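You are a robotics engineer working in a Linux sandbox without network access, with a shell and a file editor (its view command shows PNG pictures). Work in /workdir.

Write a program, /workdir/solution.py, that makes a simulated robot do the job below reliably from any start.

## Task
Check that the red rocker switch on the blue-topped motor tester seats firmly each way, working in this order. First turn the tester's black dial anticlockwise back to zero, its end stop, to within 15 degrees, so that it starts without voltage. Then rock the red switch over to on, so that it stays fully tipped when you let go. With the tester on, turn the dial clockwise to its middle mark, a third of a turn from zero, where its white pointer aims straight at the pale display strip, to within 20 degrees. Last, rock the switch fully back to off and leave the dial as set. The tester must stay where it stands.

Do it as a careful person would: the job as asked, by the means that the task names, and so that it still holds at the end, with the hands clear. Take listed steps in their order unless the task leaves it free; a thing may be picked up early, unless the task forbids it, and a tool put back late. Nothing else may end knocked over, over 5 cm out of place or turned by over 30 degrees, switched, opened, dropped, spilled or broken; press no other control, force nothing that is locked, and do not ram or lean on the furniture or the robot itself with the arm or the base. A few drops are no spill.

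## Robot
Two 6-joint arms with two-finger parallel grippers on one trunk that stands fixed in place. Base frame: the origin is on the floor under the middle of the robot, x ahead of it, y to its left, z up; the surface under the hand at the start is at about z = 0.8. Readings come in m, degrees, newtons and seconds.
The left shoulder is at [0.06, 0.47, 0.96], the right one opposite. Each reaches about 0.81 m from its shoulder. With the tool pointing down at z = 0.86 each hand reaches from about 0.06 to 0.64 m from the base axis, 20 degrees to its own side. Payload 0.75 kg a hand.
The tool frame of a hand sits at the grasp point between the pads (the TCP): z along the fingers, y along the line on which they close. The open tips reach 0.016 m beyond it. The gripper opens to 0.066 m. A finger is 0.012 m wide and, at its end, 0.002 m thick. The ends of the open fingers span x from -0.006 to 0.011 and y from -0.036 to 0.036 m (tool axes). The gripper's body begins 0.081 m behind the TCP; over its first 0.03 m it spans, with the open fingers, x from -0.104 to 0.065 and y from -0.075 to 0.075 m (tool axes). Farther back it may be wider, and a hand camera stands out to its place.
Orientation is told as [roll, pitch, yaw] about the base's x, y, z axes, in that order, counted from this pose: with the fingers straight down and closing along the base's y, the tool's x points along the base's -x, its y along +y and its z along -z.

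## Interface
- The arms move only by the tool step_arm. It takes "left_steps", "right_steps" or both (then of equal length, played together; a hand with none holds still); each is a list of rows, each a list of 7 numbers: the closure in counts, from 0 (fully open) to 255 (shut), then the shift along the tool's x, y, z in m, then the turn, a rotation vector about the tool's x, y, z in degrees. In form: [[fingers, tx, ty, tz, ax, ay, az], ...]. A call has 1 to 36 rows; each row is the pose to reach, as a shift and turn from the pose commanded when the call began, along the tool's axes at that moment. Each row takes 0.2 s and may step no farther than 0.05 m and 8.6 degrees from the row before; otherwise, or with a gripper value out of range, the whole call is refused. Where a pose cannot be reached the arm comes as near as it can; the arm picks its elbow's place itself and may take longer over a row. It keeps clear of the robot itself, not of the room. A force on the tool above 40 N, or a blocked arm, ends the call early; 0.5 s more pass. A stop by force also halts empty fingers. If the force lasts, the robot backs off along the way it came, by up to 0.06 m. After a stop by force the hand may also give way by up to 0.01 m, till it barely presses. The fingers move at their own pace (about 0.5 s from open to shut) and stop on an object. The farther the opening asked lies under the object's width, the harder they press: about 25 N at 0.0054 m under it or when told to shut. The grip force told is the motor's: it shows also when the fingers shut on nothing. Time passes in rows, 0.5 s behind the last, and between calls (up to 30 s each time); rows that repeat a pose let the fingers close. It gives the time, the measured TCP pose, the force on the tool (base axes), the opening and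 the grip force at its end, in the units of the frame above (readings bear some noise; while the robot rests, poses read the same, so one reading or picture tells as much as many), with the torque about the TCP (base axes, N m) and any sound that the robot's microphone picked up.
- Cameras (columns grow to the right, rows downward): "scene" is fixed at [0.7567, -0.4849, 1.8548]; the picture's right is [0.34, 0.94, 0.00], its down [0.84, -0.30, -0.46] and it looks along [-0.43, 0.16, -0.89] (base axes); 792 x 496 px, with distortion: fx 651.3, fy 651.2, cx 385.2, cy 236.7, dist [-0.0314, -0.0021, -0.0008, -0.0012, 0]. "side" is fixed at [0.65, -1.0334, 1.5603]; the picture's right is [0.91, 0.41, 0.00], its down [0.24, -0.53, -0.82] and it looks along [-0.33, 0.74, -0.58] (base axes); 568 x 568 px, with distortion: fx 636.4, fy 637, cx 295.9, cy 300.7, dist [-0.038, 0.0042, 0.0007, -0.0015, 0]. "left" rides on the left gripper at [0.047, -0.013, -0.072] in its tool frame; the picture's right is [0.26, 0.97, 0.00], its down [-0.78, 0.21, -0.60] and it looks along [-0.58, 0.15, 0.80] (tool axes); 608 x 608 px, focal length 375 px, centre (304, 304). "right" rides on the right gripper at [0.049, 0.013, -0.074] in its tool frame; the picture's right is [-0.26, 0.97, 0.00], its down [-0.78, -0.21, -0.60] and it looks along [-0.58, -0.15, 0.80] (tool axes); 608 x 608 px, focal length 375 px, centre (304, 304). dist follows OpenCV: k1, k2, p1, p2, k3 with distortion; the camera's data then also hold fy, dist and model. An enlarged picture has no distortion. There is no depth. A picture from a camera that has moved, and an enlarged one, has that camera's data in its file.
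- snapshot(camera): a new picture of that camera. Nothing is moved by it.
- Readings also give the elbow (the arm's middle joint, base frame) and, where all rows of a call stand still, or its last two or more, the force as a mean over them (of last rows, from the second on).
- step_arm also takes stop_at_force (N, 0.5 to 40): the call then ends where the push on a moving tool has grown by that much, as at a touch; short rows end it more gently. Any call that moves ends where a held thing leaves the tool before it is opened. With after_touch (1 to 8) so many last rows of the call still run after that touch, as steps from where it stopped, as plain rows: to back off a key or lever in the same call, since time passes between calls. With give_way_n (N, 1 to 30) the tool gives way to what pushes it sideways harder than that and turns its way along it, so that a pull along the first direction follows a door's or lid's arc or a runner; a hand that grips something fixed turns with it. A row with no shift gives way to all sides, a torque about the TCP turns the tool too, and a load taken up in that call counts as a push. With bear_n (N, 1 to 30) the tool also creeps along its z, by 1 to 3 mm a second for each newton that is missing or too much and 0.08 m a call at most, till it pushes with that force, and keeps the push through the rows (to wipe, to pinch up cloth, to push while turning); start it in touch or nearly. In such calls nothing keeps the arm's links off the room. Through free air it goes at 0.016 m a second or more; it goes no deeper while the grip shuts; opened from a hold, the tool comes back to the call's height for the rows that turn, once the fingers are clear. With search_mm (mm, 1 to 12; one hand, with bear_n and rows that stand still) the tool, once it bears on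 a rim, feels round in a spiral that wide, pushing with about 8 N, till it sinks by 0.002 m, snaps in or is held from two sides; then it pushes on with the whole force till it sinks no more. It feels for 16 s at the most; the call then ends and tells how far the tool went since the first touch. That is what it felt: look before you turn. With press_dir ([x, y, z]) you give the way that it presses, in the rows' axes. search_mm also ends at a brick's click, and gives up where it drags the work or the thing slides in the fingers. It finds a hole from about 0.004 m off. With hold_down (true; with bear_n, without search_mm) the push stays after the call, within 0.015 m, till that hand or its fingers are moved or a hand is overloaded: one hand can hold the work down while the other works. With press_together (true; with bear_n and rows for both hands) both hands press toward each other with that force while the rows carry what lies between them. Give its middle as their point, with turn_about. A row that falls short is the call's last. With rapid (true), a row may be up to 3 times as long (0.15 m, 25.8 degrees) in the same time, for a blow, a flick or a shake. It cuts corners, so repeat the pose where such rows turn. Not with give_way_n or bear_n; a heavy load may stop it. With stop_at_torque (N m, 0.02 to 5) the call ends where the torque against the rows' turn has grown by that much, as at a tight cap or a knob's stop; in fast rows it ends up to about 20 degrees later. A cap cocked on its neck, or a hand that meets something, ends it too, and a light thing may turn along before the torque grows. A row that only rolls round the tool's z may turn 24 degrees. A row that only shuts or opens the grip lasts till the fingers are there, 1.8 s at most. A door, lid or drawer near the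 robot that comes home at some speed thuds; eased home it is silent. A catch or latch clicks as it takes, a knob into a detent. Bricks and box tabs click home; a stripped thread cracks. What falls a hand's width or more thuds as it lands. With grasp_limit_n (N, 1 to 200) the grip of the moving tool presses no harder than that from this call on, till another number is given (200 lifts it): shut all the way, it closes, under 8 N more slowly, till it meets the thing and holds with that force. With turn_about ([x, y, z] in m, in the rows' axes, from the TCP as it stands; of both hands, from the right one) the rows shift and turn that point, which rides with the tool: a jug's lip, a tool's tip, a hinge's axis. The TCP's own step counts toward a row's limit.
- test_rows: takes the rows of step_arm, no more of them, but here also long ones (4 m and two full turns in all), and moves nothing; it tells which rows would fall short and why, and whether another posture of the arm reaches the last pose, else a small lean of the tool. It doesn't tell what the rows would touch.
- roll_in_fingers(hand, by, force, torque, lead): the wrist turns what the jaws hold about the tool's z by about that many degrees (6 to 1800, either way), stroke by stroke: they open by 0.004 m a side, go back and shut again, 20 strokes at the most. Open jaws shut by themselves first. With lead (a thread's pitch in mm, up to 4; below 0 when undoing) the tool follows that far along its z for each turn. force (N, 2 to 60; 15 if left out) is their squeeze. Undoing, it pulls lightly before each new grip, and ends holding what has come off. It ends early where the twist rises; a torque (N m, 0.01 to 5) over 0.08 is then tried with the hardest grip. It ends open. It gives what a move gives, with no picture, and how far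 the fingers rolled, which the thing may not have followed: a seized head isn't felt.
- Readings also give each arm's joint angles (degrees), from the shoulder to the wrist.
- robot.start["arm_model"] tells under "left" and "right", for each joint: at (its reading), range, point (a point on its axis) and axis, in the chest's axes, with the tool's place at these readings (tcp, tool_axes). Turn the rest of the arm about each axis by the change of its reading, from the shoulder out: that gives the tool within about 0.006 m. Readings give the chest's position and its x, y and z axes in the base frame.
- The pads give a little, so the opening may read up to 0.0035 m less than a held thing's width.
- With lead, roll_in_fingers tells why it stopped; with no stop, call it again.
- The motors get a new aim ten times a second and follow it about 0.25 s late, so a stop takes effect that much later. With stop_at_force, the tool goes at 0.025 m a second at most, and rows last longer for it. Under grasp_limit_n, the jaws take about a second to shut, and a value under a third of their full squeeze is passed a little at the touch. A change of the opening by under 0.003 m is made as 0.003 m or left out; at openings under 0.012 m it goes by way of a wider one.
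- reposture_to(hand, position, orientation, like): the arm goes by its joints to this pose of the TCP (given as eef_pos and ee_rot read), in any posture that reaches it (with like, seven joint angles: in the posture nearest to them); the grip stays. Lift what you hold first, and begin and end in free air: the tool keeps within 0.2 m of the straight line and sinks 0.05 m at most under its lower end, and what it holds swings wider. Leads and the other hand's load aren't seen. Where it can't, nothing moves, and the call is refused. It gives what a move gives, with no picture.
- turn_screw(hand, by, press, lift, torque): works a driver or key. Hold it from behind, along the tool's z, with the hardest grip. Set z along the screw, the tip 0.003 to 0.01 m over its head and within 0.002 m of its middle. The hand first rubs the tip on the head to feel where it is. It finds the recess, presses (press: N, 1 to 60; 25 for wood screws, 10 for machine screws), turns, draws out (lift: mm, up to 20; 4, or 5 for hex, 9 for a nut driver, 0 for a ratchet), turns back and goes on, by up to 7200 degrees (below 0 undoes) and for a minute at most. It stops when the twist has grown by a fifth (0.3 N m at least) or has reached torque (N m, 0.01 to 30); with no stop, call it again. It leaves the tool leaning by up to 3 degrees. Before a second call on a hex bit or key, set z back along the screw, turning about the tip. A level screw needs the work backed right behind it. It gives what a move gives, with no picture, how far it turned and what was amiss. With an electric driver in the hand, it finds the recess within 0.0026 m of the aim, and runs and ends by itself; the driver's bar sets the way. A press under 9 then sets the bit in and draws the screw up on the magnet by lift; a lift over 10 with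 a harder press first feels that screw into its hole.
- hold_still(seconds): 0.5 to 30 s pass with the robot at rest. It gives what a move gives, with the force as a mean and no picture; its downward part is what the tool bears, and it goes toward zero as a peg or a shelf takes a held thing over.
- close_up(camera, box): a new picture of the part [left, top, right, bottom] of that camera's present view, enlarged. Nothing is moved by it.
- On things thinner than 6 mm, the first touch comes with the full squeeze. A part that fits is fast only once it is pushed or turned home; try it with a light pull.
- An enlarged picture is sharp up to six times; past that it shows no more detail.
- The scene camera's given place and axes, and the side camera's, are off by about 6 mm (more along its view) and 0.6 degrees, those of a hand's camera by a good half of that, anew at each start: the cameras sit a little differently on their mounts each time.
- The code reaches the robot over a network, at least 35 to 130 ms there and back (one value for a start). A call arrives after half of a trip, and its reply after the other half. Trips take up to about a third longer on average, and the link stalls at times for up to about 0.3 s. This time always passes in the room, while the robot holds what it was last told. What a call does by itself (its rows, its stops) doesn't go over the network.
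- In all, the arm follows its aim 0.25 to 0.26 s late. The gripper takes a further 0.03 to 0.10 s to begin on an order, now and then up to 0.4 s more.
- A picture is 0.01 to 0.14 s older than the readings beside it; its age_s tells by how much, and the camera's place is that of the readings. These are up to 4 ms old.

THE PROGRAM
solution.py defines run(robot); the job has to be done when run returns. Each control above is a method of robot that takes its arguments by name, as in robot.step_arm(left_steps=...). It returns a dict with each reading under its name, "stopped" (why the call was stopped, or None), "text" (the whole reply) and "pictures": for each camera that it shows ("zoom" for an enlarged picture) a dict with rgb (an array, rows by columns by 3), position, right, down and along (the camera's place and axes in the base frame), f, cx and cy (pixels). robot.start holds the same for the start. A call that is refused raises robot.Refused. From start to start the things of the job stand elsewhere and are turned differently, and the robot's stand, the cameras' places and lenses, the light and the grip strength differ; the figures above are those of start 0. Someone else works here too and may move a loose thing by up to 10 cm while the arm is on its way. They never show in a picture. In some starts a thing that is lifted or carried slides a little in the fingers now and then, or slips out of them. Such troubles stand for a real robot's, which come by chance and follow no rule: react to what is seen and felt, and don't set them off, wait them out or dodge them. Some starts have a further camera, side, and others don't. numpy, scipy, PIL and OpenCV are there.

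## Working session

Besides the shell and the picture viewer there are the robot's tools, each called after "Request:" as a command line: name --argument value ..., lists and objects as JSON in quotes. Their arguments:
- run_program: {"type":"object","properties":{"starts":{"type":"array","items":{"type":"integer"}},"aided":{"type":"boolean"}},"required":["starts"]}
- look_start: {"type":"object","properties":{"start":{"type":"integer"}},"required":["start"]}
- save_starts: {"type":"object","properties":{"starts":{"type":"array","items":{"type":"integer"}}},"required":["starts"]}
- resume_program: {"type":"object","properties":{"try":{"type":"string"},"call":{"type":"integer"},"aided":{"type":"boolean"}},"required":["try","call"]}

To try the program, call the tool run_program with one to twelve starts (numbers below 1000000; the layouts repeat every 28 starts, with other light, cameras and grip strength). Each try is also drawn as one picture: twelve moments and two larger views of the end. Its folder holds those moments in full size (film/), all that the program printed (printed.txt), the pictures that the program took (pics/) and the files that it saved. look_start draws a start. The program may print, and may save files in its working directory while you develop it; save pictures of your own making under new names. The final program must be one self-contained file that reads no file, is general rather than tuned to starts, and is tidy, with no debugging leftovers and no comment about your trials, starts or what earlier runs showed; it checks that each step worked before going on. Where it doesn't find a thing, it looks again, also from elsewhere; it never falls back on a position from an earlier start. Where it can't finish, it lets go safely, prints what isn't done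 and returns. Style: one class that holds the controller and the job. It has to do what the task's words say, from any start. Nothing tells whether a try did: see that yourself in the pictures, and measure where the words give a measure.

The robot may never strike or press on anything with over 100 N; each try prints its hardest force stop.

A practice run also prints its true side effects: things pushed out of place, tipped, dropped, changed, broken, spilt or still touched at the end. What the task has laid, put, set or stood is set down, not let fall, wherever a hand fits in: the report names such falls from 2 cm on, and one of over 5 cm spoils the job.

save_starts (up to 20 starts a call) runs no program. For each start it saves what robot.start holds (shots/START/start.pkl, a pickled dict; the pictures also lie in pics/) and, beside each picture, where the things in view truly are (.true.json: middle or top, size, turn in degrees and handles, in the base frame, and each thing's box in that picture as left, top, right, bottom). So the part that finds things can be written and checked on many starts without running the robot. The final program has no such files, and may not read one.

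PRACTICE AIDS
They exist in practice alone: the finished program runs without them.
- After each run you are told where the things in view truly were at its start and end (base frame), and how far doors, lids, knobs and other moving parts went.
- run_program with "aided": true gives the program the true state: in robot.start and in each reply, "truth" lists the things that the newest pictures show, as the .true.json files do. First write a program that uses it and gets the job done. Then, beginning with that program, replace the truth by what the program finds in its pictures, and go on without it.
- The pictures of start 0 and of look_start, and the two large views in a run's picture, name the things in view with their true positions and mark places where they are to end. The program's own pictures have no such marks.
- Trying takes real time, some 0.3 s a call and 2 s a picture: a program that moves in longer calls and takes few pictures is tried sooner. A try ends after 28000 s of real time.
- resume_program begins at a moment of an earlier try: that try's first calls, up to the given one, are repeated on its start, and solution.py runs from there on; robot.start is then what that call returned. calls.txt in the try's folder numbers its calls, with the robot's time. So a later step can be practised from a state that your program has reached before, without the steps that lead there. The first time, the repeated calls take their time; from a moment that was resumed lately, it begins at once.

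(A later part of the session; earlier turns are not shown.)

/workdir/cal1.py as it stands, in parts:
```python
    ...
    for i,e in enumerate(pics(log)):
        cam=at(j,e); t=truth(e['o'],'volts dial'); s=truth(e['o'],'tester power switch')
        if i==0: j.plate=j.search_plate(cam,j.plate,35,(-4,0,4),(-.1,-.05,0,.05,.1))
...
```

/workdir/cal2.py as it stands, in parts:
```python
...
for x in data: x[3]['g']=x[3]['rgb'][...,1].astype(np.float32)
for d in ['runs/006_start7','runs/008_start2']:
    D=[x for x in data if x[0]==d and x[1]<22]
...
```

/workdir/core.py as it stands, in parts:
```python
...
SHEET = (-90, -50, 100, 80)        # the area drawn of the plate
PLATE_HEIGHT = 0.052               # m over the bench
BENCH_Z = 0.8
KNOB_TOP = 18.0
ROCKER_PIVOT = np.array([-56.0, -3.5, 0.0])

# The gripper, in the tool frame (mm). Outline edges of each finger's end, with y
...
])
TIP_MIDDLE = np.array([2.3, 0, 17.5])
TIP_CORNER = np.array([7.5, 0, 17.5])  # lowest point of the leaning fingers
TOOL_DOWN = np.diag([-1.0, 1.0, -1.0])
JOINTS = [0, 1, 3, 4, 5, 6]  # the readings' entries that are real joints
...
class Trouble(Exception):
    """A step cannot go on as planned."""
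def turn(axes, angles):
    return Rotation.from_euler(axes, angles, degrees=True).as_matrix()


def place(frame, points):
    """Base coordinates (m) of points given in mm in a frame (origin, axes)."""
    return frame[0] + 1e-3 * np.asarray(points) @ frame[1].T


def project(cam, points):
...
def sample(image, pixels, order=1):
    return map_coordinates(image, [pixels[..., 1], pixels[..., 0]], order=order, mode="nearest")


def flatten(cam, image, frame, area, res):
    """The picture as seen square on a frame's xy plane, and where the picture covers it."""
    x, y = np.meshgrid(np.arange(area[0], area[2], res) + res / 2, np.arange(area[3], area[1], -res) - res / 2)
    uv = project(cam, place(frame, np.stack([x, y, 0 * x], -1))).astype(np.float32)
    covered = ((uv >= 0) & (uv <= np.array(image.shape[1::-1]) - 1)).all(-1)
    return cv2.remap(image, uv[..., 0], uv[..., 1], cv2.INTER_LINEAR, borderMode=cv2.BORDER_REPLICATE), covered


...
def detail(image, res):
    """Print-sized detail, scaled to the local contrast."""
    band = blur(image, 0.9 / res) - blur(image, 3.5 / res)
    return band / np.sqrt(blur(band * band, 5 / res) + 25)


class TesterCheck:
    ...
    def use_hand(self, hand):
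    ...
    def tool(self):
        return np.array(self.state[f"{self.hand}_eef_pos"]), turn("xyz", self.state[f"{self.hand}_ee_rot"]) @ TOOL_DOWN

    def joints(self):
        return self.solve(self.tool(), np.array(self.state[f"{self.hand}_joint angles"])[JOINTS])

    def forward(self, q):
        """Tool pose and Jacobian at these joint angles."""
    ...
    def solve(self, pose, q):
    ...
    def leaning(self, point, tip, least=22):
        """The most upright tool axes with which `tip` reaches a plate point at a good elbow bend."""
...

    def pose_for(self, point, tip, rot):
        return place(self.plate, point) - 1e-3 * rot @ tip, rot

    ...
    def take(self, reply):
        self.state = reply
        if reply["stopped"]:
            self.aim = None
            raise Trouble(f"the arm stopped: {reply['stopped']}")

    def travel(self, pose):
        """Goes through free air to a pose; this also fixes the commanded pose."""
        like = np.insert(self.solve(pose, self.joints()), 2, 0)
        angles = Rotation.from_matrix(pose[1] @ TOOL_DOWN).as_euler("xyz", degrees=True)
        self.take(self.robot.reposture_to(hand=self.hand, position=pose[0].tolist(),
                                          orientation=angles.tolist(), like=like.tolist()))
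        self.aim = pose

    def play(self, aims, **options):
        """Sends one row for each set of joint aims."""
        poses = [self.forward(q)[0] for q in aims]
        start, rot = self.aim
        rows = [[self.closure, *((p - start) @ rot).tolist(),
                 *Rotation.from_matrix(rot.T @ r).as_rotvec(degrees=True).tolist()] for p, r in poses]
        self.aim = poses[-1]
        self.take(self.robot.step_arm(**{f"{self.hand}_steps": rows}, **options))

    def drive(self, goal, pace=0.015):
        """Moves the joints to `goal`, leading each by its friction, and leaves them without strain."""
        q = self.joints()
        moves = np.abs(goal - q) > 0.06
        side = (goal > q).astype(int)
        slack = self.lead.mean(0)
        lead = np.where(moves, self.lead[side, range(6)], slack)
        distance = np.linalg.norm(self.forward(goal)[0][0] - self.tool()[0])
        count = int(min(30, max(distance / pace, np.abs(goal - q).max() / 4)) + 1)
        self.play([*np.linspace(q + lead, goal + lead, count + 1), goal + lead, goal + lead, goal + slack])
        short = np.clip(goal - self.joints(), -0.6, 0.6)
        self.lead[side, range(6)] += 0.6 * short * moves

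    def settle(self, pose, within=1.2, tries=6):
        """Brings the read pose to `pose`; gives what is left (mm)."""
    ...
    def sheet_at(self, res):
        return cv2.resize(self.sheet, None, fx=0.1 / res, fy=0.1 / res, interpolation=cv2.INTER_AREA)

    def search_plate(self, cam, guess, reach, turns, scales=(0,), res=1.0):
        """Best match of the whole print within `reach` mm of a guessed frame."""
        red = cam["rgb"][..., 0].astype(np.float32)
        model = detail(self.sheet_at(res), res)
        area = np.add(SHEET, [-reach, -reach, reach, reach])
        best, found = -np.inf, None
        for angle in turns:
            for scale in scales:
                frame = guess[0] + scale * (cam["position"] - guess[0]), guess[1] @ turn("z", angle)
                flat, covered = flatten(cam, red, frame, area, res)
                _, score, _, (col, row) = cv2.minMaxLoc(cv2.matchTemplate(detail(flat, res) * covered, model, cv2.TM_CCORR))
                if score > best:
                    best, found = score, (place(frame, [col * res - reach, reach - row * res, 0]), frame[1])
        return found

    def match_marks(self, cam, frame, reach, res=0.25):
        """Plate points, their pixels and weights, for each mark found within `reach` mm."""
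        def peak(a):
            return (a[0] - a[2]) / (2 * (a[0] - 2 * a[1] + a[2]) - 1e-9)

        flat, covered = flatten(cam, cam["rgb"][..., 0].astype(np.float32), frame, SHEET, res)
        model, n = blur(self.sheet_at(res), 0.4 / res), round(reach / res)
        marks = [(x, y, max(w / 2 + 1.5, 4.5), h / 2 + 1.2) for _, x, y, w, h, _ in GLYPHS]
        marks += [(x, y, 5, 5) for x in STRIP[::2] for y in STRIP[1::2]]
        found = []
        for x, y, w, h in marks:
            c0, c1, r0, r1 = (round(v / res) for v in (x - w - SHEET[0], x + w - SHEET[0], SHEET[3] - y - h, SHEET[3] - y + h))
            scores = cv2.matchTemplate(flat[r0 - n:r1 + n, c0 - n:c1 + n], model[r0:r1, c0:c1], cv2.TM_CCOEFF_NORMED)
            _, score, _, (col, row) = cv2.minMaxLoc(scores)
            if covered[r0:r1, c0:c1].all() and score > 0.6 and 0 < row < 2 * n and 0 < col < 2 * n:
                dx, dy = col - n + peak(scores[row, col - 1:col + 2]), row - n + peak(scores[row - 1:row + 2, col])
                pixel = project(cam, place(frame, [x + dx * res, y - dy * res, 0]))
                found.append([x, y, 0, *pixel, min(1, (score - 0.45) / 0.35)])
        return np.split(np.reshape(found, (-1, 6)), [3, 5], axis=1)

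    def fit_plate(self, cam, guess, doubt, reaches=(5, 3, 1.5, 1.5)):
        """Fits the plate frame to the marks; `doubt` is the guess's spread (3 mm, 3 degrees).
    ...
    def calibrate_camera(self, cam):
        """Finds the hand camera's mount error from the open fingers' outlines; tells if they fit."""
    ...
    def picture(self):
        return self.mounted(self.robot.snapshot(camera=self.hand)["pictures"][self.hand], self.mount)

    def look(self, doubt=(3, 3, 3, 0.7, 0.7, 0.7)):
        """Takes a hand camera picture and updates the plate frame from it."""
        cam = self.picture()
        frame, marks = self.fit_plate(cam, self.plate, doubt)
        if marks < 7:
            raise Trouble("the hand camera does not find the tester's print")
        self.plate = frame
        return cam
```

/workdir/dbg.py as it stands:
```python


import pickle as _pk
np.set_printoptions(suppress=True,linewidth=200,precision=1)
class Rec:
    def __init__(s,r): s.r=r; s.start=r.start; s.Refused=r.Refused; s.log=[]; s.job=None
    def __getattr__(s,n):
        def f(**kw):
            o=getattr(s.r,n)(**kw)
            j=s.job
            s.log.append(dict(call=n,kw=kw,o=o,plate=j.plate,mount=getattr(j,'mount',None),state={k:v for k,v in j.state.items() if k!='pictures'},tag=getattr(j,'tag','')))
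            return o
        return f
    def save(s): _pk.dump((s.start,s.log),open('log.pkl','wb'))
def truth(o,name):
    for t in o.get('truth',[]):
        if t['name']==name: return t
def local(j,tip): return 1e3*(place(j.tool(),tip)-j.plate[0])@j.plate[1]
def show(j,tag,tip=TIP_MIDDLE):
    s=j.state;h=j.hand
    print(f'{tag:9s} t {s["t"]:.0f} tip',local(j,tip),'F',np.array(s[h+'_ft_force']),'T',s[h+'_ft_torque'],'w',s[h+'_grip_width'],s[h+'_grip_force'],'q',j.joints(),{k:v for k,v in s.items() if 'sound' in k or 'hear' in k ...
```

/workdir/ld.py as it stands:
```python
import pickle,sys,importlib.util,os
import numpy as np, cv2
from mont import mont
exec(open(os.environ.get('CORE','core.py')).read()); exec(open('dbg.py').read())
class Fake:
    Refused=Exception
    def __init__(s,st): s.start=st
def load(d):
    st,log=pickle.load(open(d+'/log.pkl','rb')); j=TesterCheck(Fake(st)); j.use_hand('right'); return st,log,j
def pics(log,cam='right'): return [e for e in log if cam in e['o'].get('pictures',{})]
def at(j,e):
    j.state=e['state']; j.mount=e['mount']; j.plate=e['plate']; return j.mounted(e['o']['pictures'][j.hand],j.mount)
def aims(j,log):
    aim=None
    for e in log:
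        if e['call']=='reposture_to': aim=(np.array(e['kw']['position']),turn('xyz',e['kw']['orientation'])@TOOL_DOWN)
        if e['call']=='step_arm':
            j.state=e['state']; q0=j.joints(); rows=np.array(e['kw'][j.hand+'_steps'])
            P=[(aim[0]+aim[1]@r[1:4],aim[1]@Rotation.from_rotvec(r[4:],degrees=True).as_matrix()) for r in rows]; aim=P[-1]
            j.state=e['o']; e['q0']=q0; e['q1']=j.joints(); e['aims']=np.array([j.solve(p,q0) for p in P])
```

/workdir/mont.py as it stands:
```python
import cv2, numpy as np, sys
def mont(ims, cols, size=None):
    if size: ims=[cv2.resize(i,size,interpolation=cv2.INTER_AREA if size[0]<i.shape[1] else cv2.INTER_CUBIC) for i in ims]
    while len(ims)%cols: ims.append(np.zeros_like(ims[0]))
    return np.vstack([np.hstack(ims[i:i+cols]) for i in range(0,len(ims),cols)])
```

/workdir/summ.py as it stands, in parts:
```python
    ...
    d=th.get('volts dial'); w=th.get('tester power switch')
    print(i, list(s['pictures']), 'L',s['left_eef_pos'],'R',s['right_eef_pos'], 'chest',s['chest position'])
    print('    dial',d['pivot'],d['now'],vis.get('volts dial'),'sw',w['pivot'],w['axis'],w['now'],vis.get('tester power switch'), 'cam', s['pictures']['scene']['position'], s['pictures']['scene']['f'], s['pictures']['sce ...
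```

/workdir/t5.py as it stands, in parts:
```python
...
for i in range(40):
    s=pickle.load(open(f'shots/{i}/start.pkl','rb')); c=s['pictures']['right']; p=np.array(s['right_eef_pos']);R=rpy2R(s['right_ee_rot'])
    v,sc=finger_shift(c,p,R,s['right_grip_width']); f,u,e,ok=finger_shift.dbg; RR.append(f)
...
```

View /workdir/view/a.png

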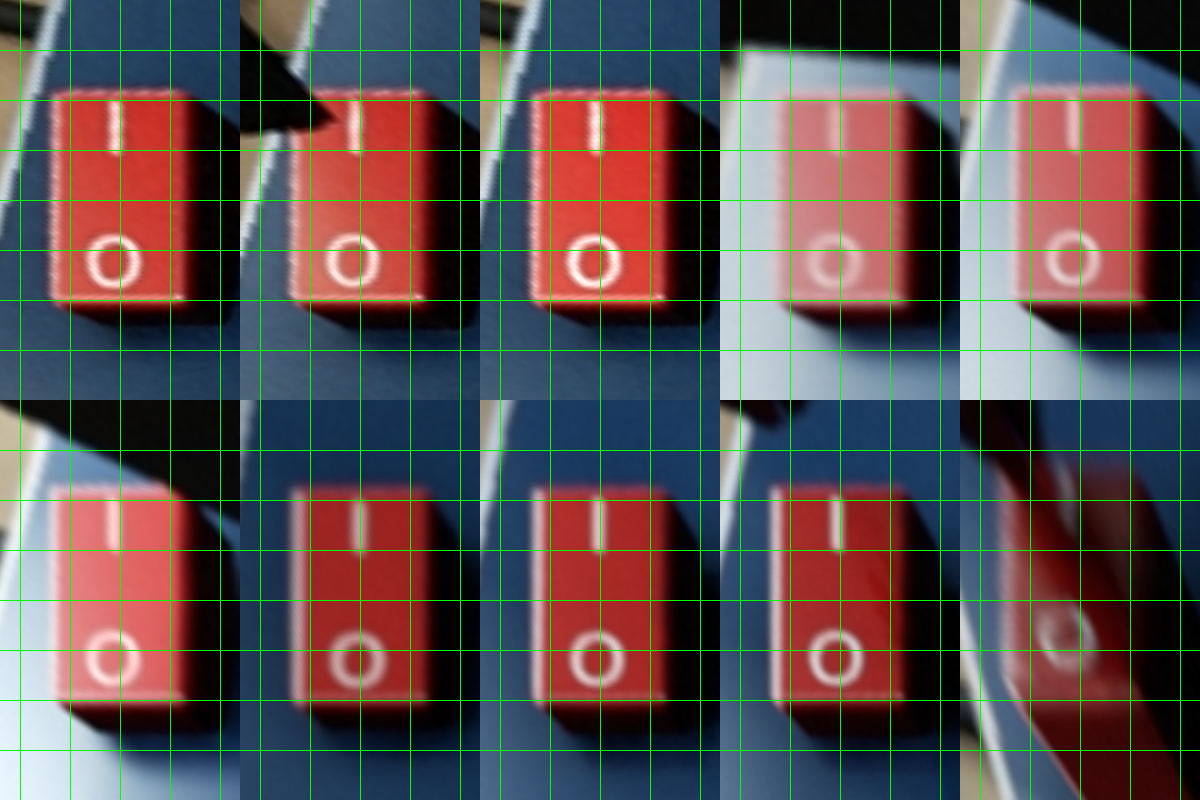

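```bash
cd /workdir; cp core.py core_v1.py; python3 - <<'E'
s=open('core.py').read()

s=s.replace('''KNOB_TOP = 18.0
ROCKER_PIVOT = np.array([-56.0, -3.5, 0.0])
''','''PRINT_RADIUS = 110                 # from the dial's axis to the farthest print
KNOB_GRIP = np.array([0, 0, 14.5])
POINTER = (2.5, 10.6, 1.1, 20.2)   # inner and outer radius, half width, height
ZERO_MARK = 210                    # direction of the dial's zero, in degrees from x
MIDDLE = 120                       # degrees from zero to the middle mark
ROCKER_PIVOT = np.array([-56.0, -3.2, 0.0])
ROCKER_BOX = np.array([[x, y, z] for z in (0, 6.6) for x, y in ((-6.5, -10.5), (6.5, -10.5), (6.5, 10.5), (-6.5, 10.5))])
ROCKER_TILT = 12                   # degrees, when fully tipped
ON, OFF = 1, -1                    # the end of the rocker, along y, that is pressed down
''')
s=s.replace('''TIP_MIDDLE = np.array([2.3, 0, 17.5])
TIP_CORNER = np.array([7.5, 0, 17.5])  # lowest point of the leaning fingers
''','''TIP_GRIP = np.array([0, 0, 13.5])      # where the pads take the knob
TIP_CORNER = np.array([7.5, 0, 17.5])  # lowest point of the leaning fingers
AROUND_KNOB, SHUT = 116, 255           # closures
''')

a=s.index('    def play(self'); b=s.index('    def drive(self')
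s=s[:a]+'''    def play(self, aims, **options):
        """Sends a row for each set of joint aims, and more between those that lie far apart."""
        poses, last = [self.aim], self.solve(self.aim, aims[0])
        for q in aims:
            tcp, rot = self.forward(q)[0]
            length = max(np.linalg.norm(tcp - poses[-1][0]) / 0.03, Rotation.from_matrix(rot.T @ poses[-1][1]).magnitude() / 0.1)
            poses += [self.forward(v)[0] for v in np.linspace(last, q, int(length) + 2)[1:]]
            last = q
        (start, rot), self.aim = poses[0], poses[-1]
        self.step([[*(p - start) @ rot, *Rotation.from_matrix(rot.T @ r).as_rotvec(degrees=True)] for p, r in poses[1:]], **options)

    def step(self, moves, **options):
        rows = [[self.closure, *map(float, move)] for move in moves]
        self.take(self.robot.step_arm(**{f"{self.hand}_steps": rows}, **options))

'''+s[b:]
s=s.replace('count = int(min(30, max(','count = int(min(20, max(')
s=s.replace('''        if reply["stopped"]:
            self.aim = None
''','''        if reply["stopped"]:
''')

a=s.index('    def search_plate('); b=s.index('    def match_marks(')
s=s[:a]+'''    def search_plate(self, cam, guess, reach, turns, scales=(0,), res=1.0):
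        """Best match of the whole print within `reach` mm of a guessed frame."""
        sheet, models = detail(self.sheet_at(res), res), []
        dial, size = np.array([-SHEET[0], SHEET[3]]) / res - 0.5, round(2 * PRINT_RADIUS / res)
        for angle in turns:
            warp = cv2.getRotationMatrix2D(dial.tolist(), float(angle), 1)
            warp[:, 2] += (size - 1) / 2 - dial
            models.append(cv2.warpAffine(sheet, warp, (size, size)))
        best, found = -np.inf, guess
        for scale in scales:
            frame = guess[0] + scale * (cam["position"] - guess[0]), guess[1]
            area = (reach + size * res / 2) * np.array([-1, -1, 1, 1])
            flat, covered = flatten(cam, cam["rgb"][..., 0].astype(np.float32), frame, area, res)
            flat = detail(flat, res) * covered
            for angle, model in zip(turns, models):
                _, score, _, (col, row) = cv2.minMaxLoc(cv2.matchTemplate(flat, model, cv2.TM_CCORR))
                if score > best:
                    best, found = score, (place(frame, [col * res - reach, reach - row * res, 0]), guess[1] @ turn("z", angle))
        return found

'''+s[b:]

a=s.index('    def look(self')
s=s[:a]+'''    def look(self):
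        """Takes a hand camera picture and updates the plate frame from it."""
        cam = self.picture()
        frame, marks = self.fit_plate(cam, self.plate, (3, 3, 3, 0.7, 0.7, 0.7))
        if marks < 6:
            raise Trouble("the hand camera has lost the tester's print")
        self.plate = frame
        return cam

    def spot_tester(self, cam):
        """Searches the bench in a picture for the tester, however it is turned; tells if it is there."""
        bench = np.array([0.5, np.clip(cam["position"][1], -0.2, 0.2), BENCH_Z + PLATE_HEIGHT]), np.eye(3)
        guess = self.search_plate(cam, bench, 750, range(0, 360, 4), res=1.5)
        frame, marks = self.fit_plate(cam, guess, (50, 50, 50, 0.01, 0.01, 5))
        if marks >= 8:
            self.plate = frame
        return marks >= 8

    def read_dial(self, cam):
        """The white pointer's angle, clockwise from zero."""
        inner, outer, half, height = POINTER
        along, across = (v.ravel() for v in np.meshgrid(np.arange(0.5, outer, 0.4), np.arange(-2.4, 2.5, 0.4)))
        bar = np.clip((half - np.abs(across)) / 0.6 + 0.5, 0, 1) * np.clip(along - inner + 0.5, 0, 1)
        bar = (bar - bar.mean()) / bar.std()
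        angles, grey, scores = np.arange(-60, 300), cam["rgb"].mean(2, dtype=np.float32), []
        spots = np.exp(1j * np.radians(ZERO_MARK - angles))[:, None] * (along + 1j * across)
        for lift in np.arange(-1, 1.1, 0.125):
            points = np.stack([spots.real, spots.imag, np.full(spots.shape, height + lift)], -1)
            seen = sample(grey, project(cam, place(self.plate, points)))
            scores.append((seen * bar).mean(1) / np.hypot(seen.std(1), 3) - 0.1 * lift ** 2)
        if np.max(scores) < 0.55:
            raise Trouble("the dial's pointer cannot be made out")
        return angles[np.max(scores, 0).argmax()]

    def read_rocker(self, cam):
        """The rocker's tilt toward on: that at which its faces best divide the picture's colours."""
        tilts = np.arange(-18, 19)
        faces = np.zeros((len(tilts), *cam["rgb"].shape[:2]), np.uint8)
        for tilt, labels in zip(tilts, faces):
            corners = ROCKER_PIVOT + ROCKER_BOX @ turn("x", -tilt).T
            corners[:, 2] = np.maximum(corners[:, 2], 0)
            pixels = project(cam, place(self.plate, corners))
            for label, face in enumerate(([0, 1, 5, 4], [1, 2, 6, 5], [2, 3, 7, 6], [3, 0, 4, 7], [4, 5, 6, 7]), 1):
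                if cv2.contourArea(pixels[face].astype(np.float32), oriented=True) < 0:
                    cv2.fillConvexPoly(labels, np.int32(16 * pixels[face]), label, shift=4)
        around = cv2.dilate(faces.max(0), np.ones((5, 5))) > 0
        rgb = cam["rgb"][around].astype(float)
        colours = np.c_[rgb / 255, 2 * rgb[:, 0] / (rgb.sum(1) + 30)]
        spreads = [sum(colours[labels == k].var(0).sum() * np.mean(labels == k) for k in np.unique(labels))
                   for labels in faces[:, around]]
        return tilts[np.argmin(spreads)]

    # ---------------------------------------------------------------------- job

    def find_tester(self):
        """Looks for the tester with the fixed cameras, then with the hands from over the bench."""
        for camera in ("scene", "side"):
            if camera in self.robot.start["pictures"]:
                if self.spot_tester(self.robot.snapshot(camera=camera)["pictures"][camera]):
                    return
        for hand, side in (("right", -1), ("left", 1)):
            self.use_hand(hand)
            for bearing in (-40, 0, 30):
                rot = turn("yz", [-5, side * bearing])
                self.travel((self.pivots[1] + rot @ [0.38, 0, 0.08], rot @ TOOL_DOWN))
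                if self.spot_tester(self.picture()):
                    return
            self.travel(self.home_tool)
        raise Trouble("the tester is not found")

    def approach(self):
        """Brings the nearer hand over the tester and finds the plate with its camera."""
        self.find_tester()
        self.use_hand("left" if self.plate[0][1] > 0 else "right")
        self.closure = 0
        self.travel(self.pose_for(KNOB_GRIP, TIP_GRIP + [0, 0, 100], self.leaning(KNOB_GRIP, TIP_GRIP)))
        if not self.calibrate_camera(self.robot.start["pictures"][self.hand]):
            raise Trouble("the hand camera does not make out the fingers")
        cam = self.picture()
        guess = self.search_plate(cam, self.plate, 120, range(-8, 9, 4), np.arange(-0.15, 0.16, 0.05))
        frame, marks = self.fit_plate(cam, guess, (30, 30, 30, 5, 5, 5))
        if marks < 8:
            raise Trouble("the hand camera does not find the tester")
        self.plate = frame

    def hover(self, point, tip, rot, back=40):
        """Holds `tip` some way back from a plate point, along the fingers, and looks."""
        self.settle(self.pose_for(point, tip + [0, 0, back], rot), within=4, tries=3)
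        return self.look()

    def reach(self, point, tip, rot):
        """Brings `tip` to a plate point and confirms that with the camera."""
        for _ in range(4):
            self.settle(self.pose_for(point, tip, rot))
            self.look()
            miss = self.on_plate(tip) - point
            if np.hypot(*miss[:2]) < 1.5 and abs(miss[2]) < 2.5:
                return
        raise Trouble("the hand does not come to rest at its place")

    def twist(self, angle):
        """Takes the knob lightly, rolls the wrist by `angle` and lets go."""
        q = self.solve(self.aim, self.joints())
        rolled = q + [0, 0, 0, 0, 0, angle]
        self.closure = SHUT
        try:
            self.play([q], grasp_limit_n=5)
            self.play([q] * 3)
            if not 0.018 < self.state[f"{self.hand}_grip_width"] < 0.029:
                raise Trouble("the fingers do not hold the knob")
            self.play([*np.linspace(q, rolled, 9), rolled])
        finally:
            self.closure = AROUND_KNOB
            self.step([np.zeros(6)])

    def set_dial(self, goal):
        """Turns the dial in short strokes, so that the leaning fingers stay level on the knob."""
        rot = self.leaning(KNOB_GRIP, TIP_GRIP)
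        lean = np.linalg.norm((rot[:, 2] @ self.plate[1])[:2])
        longest = 2 * np.degrees(np.arcsin(np.sin(np.radians(10)) / lean))
        self.closure = AROUND_KNOB
        angle = self.read_dial(self.hover(KNOB_GRIP, TIP_GRIP, rot))
        for _ in range(12):
            if abs(goal - angle) <= 4:
                break
            stroke = np.clip(1.1 * (goal - angle) - 5 * (goal == 0), -longest, longest)
            self.reach(KNOB_GRIP, TIP_GRIP, rot @ turn("z", -stroke / 2))
            self.twist(stroke)
            angle = self.read_dial(self.look())
        angle = self.read_dial(self.hover(KNOB_GRIP, TIP_GRIP, rot))
        if abs(goal - angle) > 8:
            raise Trouble(f"the dial stands at {angle} degrees")

    def press(self, point, way, rot):
        """Presses the rocker's raised end along its arc till it has clicked over, then lifts off."""
        lead = self.lead.mean(0)
        lead[1] = self.lead[0, 1]
        outward = (rot[:, 2] @ self.plate[1]) * [1, 1, 0]
        course = np.array([0, 0.3 * way, -1]) - 0.33 * outward / np.linalg.norm(outward)
        clicked = False
        for depth in np.arange(-2, 22, 3):
            goal = self.pose_for(point + [0, 0, -min(depth, 0)] + max(depth, 0) * course, TIP_CORNER, rot)
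            self.play([self.solve(goal, self.joints()) + lead] * 2)
            if clicked:
                break
            clicked = "click" in str(self.state.get("heard"))
        self.drive(self.solve(self.pose_for(self.on_plate(TIP_CORNER) + [0, 0, 14], TIP_CORNER, rot), self.joints()))

    def set_switch(self, way):
        """Rocks the switch over with the shut fingers and sees that it stays fully tipped."""
        point = ROCKER_PIVOT + [0, 7 * way, 8.3]
        rot = self.leaning(point, TIP_CORNER)
        self.closure = SHUT
        for presses_left in (3, 2, 1, 0):
            tilt = self.read_rocker(self.hover(point + [0, 0, 12], TIP_CORNER, rot, back=30))
            if way * tilt > ROCKER_TILT - 5:
                return
            if presses_left:
                self.reach(point + [0, 0, 7], TIP_CORNER, rot)
                self.press(point, way, rot)
        raise Trouble(f"the rocker stands at {tilt} degrees")

    def lift_clear(self):
        """Rises straight up from wherever the hand is."""
        up = self.tool()[1].T @ [0, 0, 0.02]
        self.step([[*k * up, 0, 0, 0] for k in range(1, 6)])

    def run(self):
        steps = [("turn the dial to zero", self.set_dial, 0),
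                 ("switch on", self.set_switch, ON),
                 ("turn the dial to its middle mark", self.set_dial, MIDDLE),
                 ("switch off", self.set_switch, OFF)]
        for _ in range(5):
            try:
                self.approach()
                while steps:
                    _, action, goal = steps[0]
                    action(goal)
                    steps.pop(0)
                break
            except (Trouble, self.robot.Refused) as trouble:
                print(f"Trouble: {trouble}")
                self.lift_clear()
        self.lift_clear()
        self.travel(self.home_tool)
        print("Not done: " + "; ".join(name for name, _, _ in steps) if steps else "Done.")
'''
s=s.replace('''    def pose_for(self''','''    def on_plate(self, tip):
        return 1e3 * (place(self.tool(), tip) - self.plate[0]) @ self.plate[1]

    def pose_for(self''')
open('core.py','w').write(s)
E
sed -i 's/tip=TIP_MIDDLE/tip=TIP_GRIP/' dbg.py
cat > t6.py <<'E'
from ld import *
import time,json
data=pickle.load(open('cal.pkl','rb'))
st,log,j=load('runs/008_start2')
for d,i,tag,cam,pl,a,s,n in data:
    j.plate=pl
    try: r=j.read_dial(cam)-a
    except Trouble: r=np.nan
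    try: k=j.read_rocker(cam)
    except Exception as e: k=repr(e)
    print(d,i,tag,n,'dial',a,round(r,1),'sw',s,k)
for k in range(40):
    st=pickle.load(open(f'shots/{k}/start.pkl','rb')); j=TesterCheck(Fake(st))
    T=[t for t in json.load(open(f'shots/{k}/pics/000_scene.true.json'))['things'] if t['name']=='volts dial'][0]['pivot']
    out=[]
    for c in ('scene','side'):
        if c in st['pictures']:
            t=time.time(); ok=j.spot_tester(st['pictures'][c]); out.append((c,ok,(1e3*(j.plate[0]-T)).round() if ok else None,round(np.degrees(np.arctan2(j.plate[1][1,0],j.plate[1][0,0]))) if ok else None,round(time.time()-t,1)))
    print(k,out,st['left_eef_pos'],st['right_eef_pos'])
E
python3 t6.py
```

```text
runs/006_start7 0  25 dial 60.0 0.0 sw -12.0 -13
runs/006_start7 1  14 dial 60.0 1.0 sw -12.0 -13
runs/006_start7 2  17 dial 60.0 1.0 sw -12.0 -14
runs/006_start7 3  18 dial 60.0 0.0 sw -12.0 -13
runs/006_start7 4  17 dial 60.0 0.0 sw -12.0 15
runs/006_start7 5  18 dial 60.0 0.0 sw -12.0 -13
runs/006_start7 6  14 dial 60.0 1.0 sw -12.0 -13
runs/008_start2 0  25 dial 60.0 0.0 sw -12.0 -13
runs/008_start2 1 hover 21 dial 60.0 0.0 sw -12.0 -11
runs/008_start2 2 at 15 dial 60.0 1.0 sw -12.0 -12
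runs/008_start2 3 grip 15 dial 59.1 -1.1 sw -12.0 -13
runs/008_start2 4 turned 15 dial 23.5 0.5 sw -12.0 -2
runs/008_start2 5 open 15 dial 23.5 0.5 sw -12.0 18
runs/008_start2 6 at 16 dial 23.5 -0.5 sw -12.0 -13
runs/008_start2 7 grip 15 dial 22.6 1.4 sw -12.0 -12
runs/008_start2 8 turned 15 dial -0.0 1.0 sw -12.0 0
runs/008_start2 9 open 15 dial 1.6 0.4 sw -12.0 18
runs/008_start2 10 at 15 dial 1.6 -0.6 sw -12.0 -12
runs/008_start2 11 grip 15 dial 1.1 -1.1 sw -12.0 -13
runs/008_start2 12 turned 15 dial -0.0 1.0 sw -12.0 3
runs/008_start2 13 open 16 dial 1.0 0.0 sw -12.0 18
runs/008_start2 14 at 16 dial 1.0 0.0 sw -12.0 18
runs/008_start2 15 grip 15 dial 1.8 0.2 sw -12.0 -1
runs/008_start2 16 turned 15 dial 38.0 1.0 sw -12.0 -13
runs/008_start2 17 open 16 dial 38.0 0.0 sw -12.0 -13
runs/008_start2 18 back 23 dial 38.0 0.0 sw -12.0 -13
runs/008_start2 19 swfar 11 dial 38.0 0.0 sw -12.0 -14
runs/008_start2 20 swhov 9 dial 38.0 1.0 sw -12.0 -13
runs/008_start2 21 swhov2 8 dial 38.0 1.0 sw -12.0 -14
runs/008_start2 22 p4 9 dial 38.0 2.0 sw -12.0 -15
runs/008_start2 23 p1 9 dial 38.0 1.0 sw -11.3 -14
runs/008_start2 24 p-2 9 dial 38.0 2.0 sw -0.6 -2
runs/008_start2 25 p-5 9 dial 38.0 -3.0 sw 12.0 13
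runs/008_start2 26 p-8 8 dial 38.0 0.0 sw 12.0 13
runs/008_start2 27 p-11 8 dial 38.0 1.0 sw 12.0 13
runs/008_start2 28 p-14 8 dial 38.0 4.0 sw 12.0 13
0 [('scene', True, array([10.,  3.,  4.]), -90, 2.3), ('side', False, None, None, 2.0)] [0.2857, 0.0521, 1.0818] [0.2925, -0.751, 1.0678]
1 [('scene', True, array([-5., -1., -1.]), -90, 2.1), ('side', True, array([-8., -2., -4.]), -90, 2.1)] [0.284, 0.0593, 1.0816] [0.3468, -0.2345, 1.0833]
2 [('scene', True, array([11.,  6., -3.]), -90, 2.0), ('side', True, array([ 2., -3., -3.]), -90, 2.0)] [0.2764, 0.0881, 1.0823] [0.3034, -0.1826, 1.0833]
3 [('scene', True, array([ 5., -1., -1.]), -90, 2.2), ('side', True, array([-6.,  2., -7.]), -90, 2.1)] [0.2741, 0.0956, 1.0821] [0.3143, -0.1636, 1.0832]
4 [('scene', True, array([5., 0., 4.]), -91, 2.1), ('side', True, array([ 2., -3.,  4.]), -90, 2.1)] [0.2712, 0.1021, 1.0823] [0.342, -0.2403, 1.0825]
5 [('scene', True, array([ -9.,   9., -14.]), -89, 2.1), ('side', True, array([ -1.,   3., -11.]), -90, 2.1)] [0.2825, 0.0691, 1.0812] [0.3031, -0.183, 1.0829]
6 [('scene', True, array([1., 1., 4.]), -90, 2.0), ('side', True, array([-6.,  3., -0.]), -90, 2.0)] [0.2773, 0.0845, 1.0819] [0.3103, -0.1706, 1.083]
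7 [('scene', True, array([ 1.,  4., -3.]), -89, 2.1), ('side', True, array([2., 4., 7.]), -90, 2.1)] [0.2639, 0.1208, 1.0832] [0.3031, -0.1832, 1.0825]
8 [('scene', True, array([-6., -8.,  9.]), -90, 2.2), ('side', False, None, None, 2.2)] [0.2668, 0.114, 1.1202] [0.3161, -0.73, 1.0716]
9 [('scene', True, array([10., -7.,  7.]), -89, 2.1), ('side', True, array([-1., -5.,  1.]), -90, 2.2)] [0.2856, 0.051, 1.0809] [0.3038, -0.1818, 1.1061]
10 [('scene', True, array([-4.,  3.,  9.]), -90, 2.2), ('side', True, array([4., 1., 8.]), -90, 2.2)] [0.2636, 0.1222, 1.0821] [0.2627, -0.1235, 1.1222]
11 [('scene', True, array([ -0., -23.,   3.]), -90, 2.2), ('side', True, array([3., 4., 2.]), -90, 2.1)] [0.2836, 0.062, 1.0819] [0.3038, -0.1821, 1.0832]
12 [('scene', True, array([ 6.,  5., 18.]), -90, 2.1), ('side', True, array([ 2., -2., -2.]), -90, 2.0)] [0.2798, 0.0779, 1.0817] [0.3438, -0.2386, 1.0828]
13 [('scene', True, array([-2., -7., -2.]), -90, 2.1), ('side', True, array([ 4., -3.,  3.]), -90, 2.1)] [0.2773, 0.086, 1.0817] [0.3121, -0.1677, 1.0825]
14 [('scene', True, array([-6.,  3.,  3.]), -89, 2.1), ('side', True, array([-1., -5.,  3.]), -90, 2.0)] [0.2647, 0.1191, 1.0829] [0.3078, -0.1758, 1.0826]
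15 [('scene', True, array([-1., -1.,  3.]), -90, 2.0), ('side', True, array([ 2.,  0., -5.]), -90, 2.1)] [0.2726, 0.1003, 1.1243] [0.3091, -0.1739, 1.0833]
16 [('scene', True, array([ 6., -3.,  8.]), -90, 1.9), ('side', True, array([-5., -2.,  0.]), -90, 1.9)] [0.2767, 0.0885, 1.0819] [0.3062, -0.1789, 1.1078]
17 [('scene', True, array([ 5., 14.,  4.]), -90, 1.9), ('side', True, array([ 3., -3.,  3.]), -90, 1.9)] [0.2784, 0.0835, 1.082] [0.2883, -0.2059, 1.1183]
18 [('scene', True, array([-4., -1.,  9.]), -90, 1.9), ('side', True, array([ 7., -1., -1.]), -90, 1.9)] [0.2755, 0.0909, 1.1212] [0.3506, -0.228, 1.0831]
19 [('scene', True, array([ 7., -4., -8.]), -90, 1.9), ('side', True, array([-2., -6.,  0.]), -90, 2.0)] [0.2731, 0.0984, 1.0824] [0.3109, -0.1708, 1.1224]
20 [('scene', True, array([-1., -4., -1.]), -90, 1.9), ('side', True, array([ 3., -3., -0.]), -90, 2.0)] [0.2622, 0.1253, 1.1105] [0.2657, -0.1166, 1.0825]
21 [('scene', True, array([  7., -12.,  -9.]), -90, 1.9), ('side', True, array([-1., -2.,  2.]), -90, 2.0)] [0.283, 0.0646, 1.0818] [0.2583, -0.132, 1.1224]
22 [('scene', True, array([-1., -9.,  8.]), -90, 2.0), ('side', True, array([-2.,  5., -3.]), -90, 1.9)] [0.2838, 0.0609, 1.0813] [0.2918, -0.2004, 1.1385]
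23 [('scene', True, array([ 2., -4., -0.]), -90, 1.9), ('side', True, array([ 3., -1.,  3.]), -90, 1.9)] [0.2808, 0.0732, 1.0821] [0.3144, -0.7311, 1.0696]
24 [('scene', True, array([-2., 15.,  6.]), -90, 1.9), ('side', True, array([ 1., -8., -2.]), -90, 1.9)] [0.2815, 0.0724, 1.1143] [0.2951, -0.1962, 1.1452]
25 [('scene', True, array([ 6.,  2., -3.]), -90, 1.9), ('side', True, array([ 3.,  4., -2.]), -90, 2.0)] [0.2838, 0.0607, 1.0813] [0.3489, -0.2309, 1.0828]
26 [('scene', True, array([-5.,  4., -2.]), -90, 1.9), ('side', True, array([ 3., -2.,  4.]), -90, 2.0)] [0.2826, 0.0679, 1.0812] [0.2988, -0.1912, 1.1233]
27 [('scene', True, array([11.,  8., -4.]), -90, 1.9), ('side', True, array([-2.,  4.,  0.]), -90, 2.0)] [0.2737, 0.0985, 1.0825] [0.2665, -0.1148, 1.0819]
28 [('scene', True, array([-12.,   5.,   0.]), -90, 2.0), ('side', True, array([ 2., -2., -3.]), -90, 1.9)] [0.2794, 0.0794, 1.0825] [0.3116, -0.1678, 1.0835]
29 [('scene', True, array([-2., -7., -7.]), -90, 1.9), ('side', True, array([ 4.,  6., -2.]), -90, 1.8)] [0.2814, 0.0715, 1.0818] [0.304, -0.1827, 1.1263]
30 [('scene', True, array([ -9.,   2., -19.]), -90, 1.9), ('side', True, array([-9.,  5., -1.]), -90, 1.8)] [0.2832, 0.0645, 1.082] [0.3524, -0.225, 1.0828]
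31 [('scene', True, array([-2.,  2., -7.]), -90, 1.9), ('side', True, array([ 2.,  6., -6.]), -89, 1.8)] [0.2839, 0.062, 1.0819] [0.3008, -0.1875, 1.1078]
32 [('scene', True, array([-1., -4., -2.]), -90, 1.9), ('side', True, array([ 5.,  8., -8.]), -90, 1.8)] [0.2789, 0.081, 1.0821] [0.3762, -0.2612, 1.083]
33 [('scene', True, array([ 2., 11.,  9.]), -90, 1.9), ('side', True, array([ 2., -5.,  1.]), -90, 1.8)] [0.2802, 0.078, 1.1031] [0.3053, -0.1798, 1.0831]
34 [('scene', True, array([ 6., -6.,  3.]), -90, 1.9), ('side', True, array([ 7., -3., -8.]), -90, 1.8)] [0.2828, 0.0645, 1.0816] [0.3035, -0.1824, 1.0827]
35 [('scene', True, array([-9.,  8.,  1.]), -90, 1.9), ('side', True, array([ 2.,  4., -6.]), -90, 1.8)] [0.267, 0.1139, 1.083] [0.3088, -0.1737, 1.0828]
36 [('scene', True, array([ -8., -17., -16.]), -90, 1.8), ('side', True, array([ 3.,  7., -3.]), -90, 1.8)] [0.2739, 0.0966, 1.0814] [0.2637, -0.1194, 1.0823]
37 [('scene', True, array([-3., -2., -6.]), -90, 1.9), ('side', True, array([ 3.,  3., -5.]), -90, 1.8)] [0.2706, 0.1049, 1.0817] [0.3086, -0.1737, 1.0823]
38 [('scene', True, array([ 4., -6.,  1.]), -90, 1.9), ('side', True, array([11., -7.,  2.]), -90, 1.8)] [0.2723, 0.1008, 1.0818] [0.2666, -0.1141, 1.0823]
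39 [('scene', True, array([-2., 14., -2.]), -90, 1.9), ('side', True, array([-2.,  3.,  1.]), -90, 1.8)] [0.2744, 0.0941, 1.0823] [0.3122, -0.1681, 1.0836]
```

```bash
cd /workdir; cat > dev.py <<'E'

class Dev(TesterCheck):
    tag=''
    def tr(s):
        o=s.robot.log[-1]['o']; d=truth(o,'volts dial'); w=truth(o,'tester power switch'); t=truth(o,'motor tester')
        return f"[true dial {d and d['now']} sw {w and w['now']} at {d and d['pivot']} yaw {t and t['yaw']}]"
    def fit_plate(s,*a,**k):
        r=super().fit_plate(*a,**k); s.marks=r[1]; return r
    def read_dial(s,cam):
        r=super().read_dial(cam); print(f't {s.state["t"]:.0f} dial',r,'marks',s.marks,s.tr()); return r
    def read_rocker(s,cam):
        r=super().read_rocker(cam); print(f't {s.state["t"]:.0f} rocker',r,'marks',s.marks,s.tr()); return r
    def reach(s,point,tip,rot):
        n=len(s.robot.log)
        try: super().reach(point,tip,rot)
        finally: print('  reach',s.on_plate(tip)-point,'calls',len(s.robot.log)-n,'marks',s.marks,'lean',round(np.degrees(np.arccos(-rot[2,2]))))
    def twist(s,a):
        super().twist(a); print('  twist',round(a),'w',[e['o'][s.hand+'_grip_width'] for e in s.robot.log[-4:]])
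    def press(s,point,way,rot):
        s.tag='press'; print('  press',point)
        try: super().press(point,way,rot)
        finally: s.tag=''
    def step(s,moves,**k):
        try: super().step(moves,**k)
        finally:
            if s.tag=='press': print('     ',s.on_plate(TIP_CORNER),np.array(s.state[s.hand+'_ft_force']).round(),s.state.get('heard',''))
def run(robot):
    r=Rec(robot); j=Dev(r); r.job=j
    try: j.run()
    finally:
        r.save()
        F=[np.linalg.norm(e['o'][j.hand+'_ft_force']) for e in r.log if j.hand+'_ft_force' in e['o']]
        print('calls',len(r.log),'t',j.state['t'],'maxF',round(max(F)),'mount',j.mount)
E
cat core.py dbg.py dev.py > solution.py
```

```text
(no output)
```

Request:
run_program --starts '[2,7,0,16]' --aided true

```text
start 2: the program ran to its end; ended at 31 s after 17 calls; force stops 0; side effects: none; picture: runs/009_start2/film.png
truly, at the start (base frame, m): volts dial middle [0.609, -0.115, 0.861], turned to 60.0 degrees (shut 0.0, open 240.0); tester power switch middle [0.604, -0.059, 0.855], turned to -12.0 degrees (shut -12.0, open 12.0); left bench drawer middle [0.41, -0.109, 0.691], slid to 0.0 (shut 0.0, open 0.33); motor tester middle [0.63, -0.12, 0.829], turned -90.0 degrees
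truly, at the end (base frame, m): volts dial middle [0.609, -0.115, 0.861], turned to 60.0 degrees (shut 0.0, open 240.0); tester power switch middle [0.604, -0.059, 0.855], turned to -12.0 degrees (shut -12.0, open 12.0); left bench drawer middle [0.41, -0.109, 0.691], slid to 0.0 (shut 0.0, open 0.33); motor tester middle [0.63, -0.12, 0.829], turned -90.0 degrees
truly, parts that move: volts dial turns from 0 (shut) to 240 (open) degrees: 60 at the start, 60 to 60 on the way, 60 at the end; tester power switch turns from -12 (shut) to 12 (open) degrees: -12 at the start, -12 to -12 on the way, -12 at the end; left bench drawer slides from 0 (shut) to 330 (open) mm: 0 at the start, 0 to 0 on the way, 0 at the end
Trouble: the hand camera does not make out the fingers
Trouble: the hand camera does not make out the fingers
Trouble: the hand camera does not make out the fingers
Trouble: the hand camera does not make out the fingers
Trouble: the hand camera does not make out the fingers
Not done: turn the dial to zero; switch on; turn the dial to its middle mark; switch off
calls 17 t 31.1 maxF 28 mount [0. 0. 0. 0.]

start 7: the program ran to its end; ended at 30 s after 17 calls; force stops 0; side effects: none; picture: runs/009_start7/film.png
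truly, at the start (base frame, m): volts dial middle [0.608, -0.065, 0.861], turned to 60.0 degrees (shut 0.0, open 240.0); tester power switch middle [0.604, -0.009, 0.855], turned to -12.0 degrees (shut -12.0, open 12.0); left bench drawer middle [0.41, -0.059, 0.691], slid to 0.0 (shut 0.0, open 0.33); motor tester middle [0.63, -0.07, 0.829], turned -90.0 degrees; motor lead plug middle [0.599, -0.375, 0.806], turned 90.0 degrees
truly, at the end (base frame, m): volts dial middle [0.608, -0.065, 0.861], turned to 60.0 degrees (shut 0.0, open 240.0); tester power switch middle [0.604, -0.009, 0.855], turned to -12.0 degrees (shut -12.0, open 12.0); left bench drawer middle [0.41, -0.059, 0.691], slid to 0.0 (shut 0.0, open 0.33); motor tester middle [0.63, -0.07, 0.829], turned -90.0 degrees; motor lead plug middle [0.599, -0.375, 0.806], turned 90.0 degrees
truly, parts that move: volts dial turns from 0 (shut) to 240 (open) degrees: 60 at the start, 60 to 60 on the way, 60 at the end; tester power switch turns from -12 (shut) to 12 (open) degrees: -12 at the start, -12 to -12 on the way, -12 at the end; left bench drawer slides from 0 (shut) to 330 (open) mm: 0 at the start, 0 to 0 on the way, 0 at the end; motor pulley turns from 0 (shut) to 360 (open) degrees: -0 at the start, -0 to -0 on the way, -0 at the end
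Trouble: the hand camera does not make out the fingers
Trouble: the hand camera does not make out the fingers
Trouble: the hand camera does not make out the fingers
Trouble: the hand camera does not make out the fingers
Trouble: the hand camera does not make out the fingers
Not done: turn the dial to zero; switch on; turn the dial to its middle mark; switch off
calls 17 t 30.0 maxF 21 mount [0. 0. 0. 0.]

start 0: the program ran to its end; ended at 30 s after 17 calls; force stops 0; side effects: none; picture: runs/009_start0/film.png
truly, at the start (base frame, m): volts dial middle [0.608, -0.115, 0.861], turned to 60.0 degrees (shut 0.0, open 240.0); tester power switch middle [0.604, -0.059, 0.855], turned to -12.0 degrees (shut -12.0, open 12.0); blue rag middle [0.372, -0.852, 0.803], its own corners [[0.261, -0.736, 0.803], [0.273, -0.972, 0.803], [0.474, -0.965, 0.803], [0.463, -0.729, 0.803]], 100% lying open; foam swab middle [0.545, -0.842, 0.806], turned -87.0 degrees; star screwdriver middle [0.535, -0.566, 0.813], turned 0.0 degrees; cover screw middle [0.625, -0.718, 0.807], turned -135.0 degrees; felt oiler middle [0.528, -1.005, 0.807], turned -87.0 degrees; steel parts dish middle [0.635, -0.715, 0.813], turned -90.0 degrees; left bench drawer middle [0.41, -0.109, 0.691], slid to 0.0 (shut 0.0, open 0.33); right bench drawer middle [0.409, -0.951, 0.691], slid to 0.0 (shut 0.0, open 0.33); cover screw middle [0.645, -0.734, 0.807], turned 100.0 degrees; cover screw middle [0.644, -0.693, 0.807], turned -130.0 degrees
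truly, at the end (base frame, m): volts dial middle [0.608, -0.115, 0.861], turned to 60.0 degrees (shut 0.0, open 240.0); tester power switch middle [0.604, -0.059, 0.855], turned to -12.0 degrees (shut -12.0, open 12.0); blue rag middle [0.372, -0.852, 0.803], its own corners [[0.261, -0.736, 0.803], [0.273, -0.972, 0.803], [0.474, -0.965, 0.803], [0.463, -0.729, 0.803]], 100% lying open; foam swab middle [0.545, -0.842, 0.806], turned -87.0 degrees; star screwdriver middle [0.535, -0.566, 0.813], turned 0.0 degrees; cover screw middle [0.625, -0.718, 0.807], turned -135.0 degrees; felt oiler middle [0.528, -1.005, 0.807], turned -87.0 degrees; steel parts dish middle [0.635, -0.715, 0.813], turned -90.0 degrees; right bench drawer middle [0.409, -0.951, 0.691], slid to 0.0 (shut 0.0, open 0.33); cover screw middle [0.645, -0.734, 0.807], turned 100.0 degrees; cover screw middle [0.644, -0.693, 0.807], turned -130.0 degrees; left bench drawer middle [0.41, -0.109, 0.691], slid to 0.0 (shut 0.0, open 0.33)
truly, parts that move: volts dial turns from 0 (shut) to 240 (open) degrees: 60 at the start, 60 to 60 on the way, 60 at the end; tester power switch turns from -12 (shut) to 12 (open) degrees: -12 at the start, -12 to -12 on the way, -12 at the end; left bench drawer slides from 0 (shut) to 330 (open) mm: 0 at the start, 0 to 0 on the way, 0 at the end; right bench drawer slides from 0 (shut) to 330 (open) mm: 0 at the start, 0 to 0 on the way, 0 at the end; motor pulley turns from 0 (shut) to 360 (open) degrees: -0 at the start, -0 to -0 on the way, -0 at the end
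Trouble: the hand camera does not make out the fingers
Trouble: the hand camera does not make out the fingers
Trouble: the hand camera does not make out the fingers
Trouble: the hand camera does not make out the fingers
Trouble: the hand camera does not make out the fingers
Not done: turn the dial to zero; switch on; turn the dial to its middle mark; switch off
calls 17 t 30.4 maxF 25 mount [0. 0. 0. 0.]

start 16: the program ran to its end; ended at 29 s after 17 calls; force stops 0; side effects: none; picture: runs/009_start16/film.png
truly, at the start (base frame, m): volts dial middle [0.559, -0.065, 0.861], turned to 60.0 degrees (shut 0.0, open 240.0); tester power switch middle [0.554, -0.009, 0.855], turned to -12.0 degrees (shut -12.0, open 12.0); motor tester middle [0.58, -0.07, 0.829], turned -90.0 degrees; motor lead plug middle [0.549, -0.375, 0.806], turned 90.0 degrees
truly, at the end (base frame, m): volts dial middle [0.559, -0.065, 0.861], turned to 60.0 degrees (shut 0.0, open 240.0); tester power switch middle [0.554, -0.009, 0.855], turned to -12.0 degrees (shut -12.0, open 12.0); motor tester middle [0.58, -0.07, 0.829], turned -90.0 degrees; motor lead plug middle [0.549, -0.375, 0.806], turned 90.0 degrees; star screwdriver middle [0.485, -0.516, 0.813], turned 0.0 degrees
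truly, parts that move: volts dial turns from 0 (shut) to 240 (open) degrees: 60 at the start, 60 to 60 on the way, 60 at the end; tester power switch turns from -12 (shut) to 12 (open) degrees: -12 at the start, -12 to -12 on the way, -12 at the end; motor pulley turns from 0 (shut) to 360 (open) degrees: -0 at the start, -0 to -0 on the way, -0 at the end
Trouble: the hand camera does not make out the fingers
Trouble: the hand camera does not make out the fingers
Trouble: the hand camera does not make out the fingers
Trouble: the hand camera does not make out the fingers
Trouble: the hand camera does not make out the fingers
Not done: turn the dial to zero; switch on; turn the dial to its middle mark; switch off
calls 17 t 28.9 maxF 29 mount [0. 0. 0. 0.]
```

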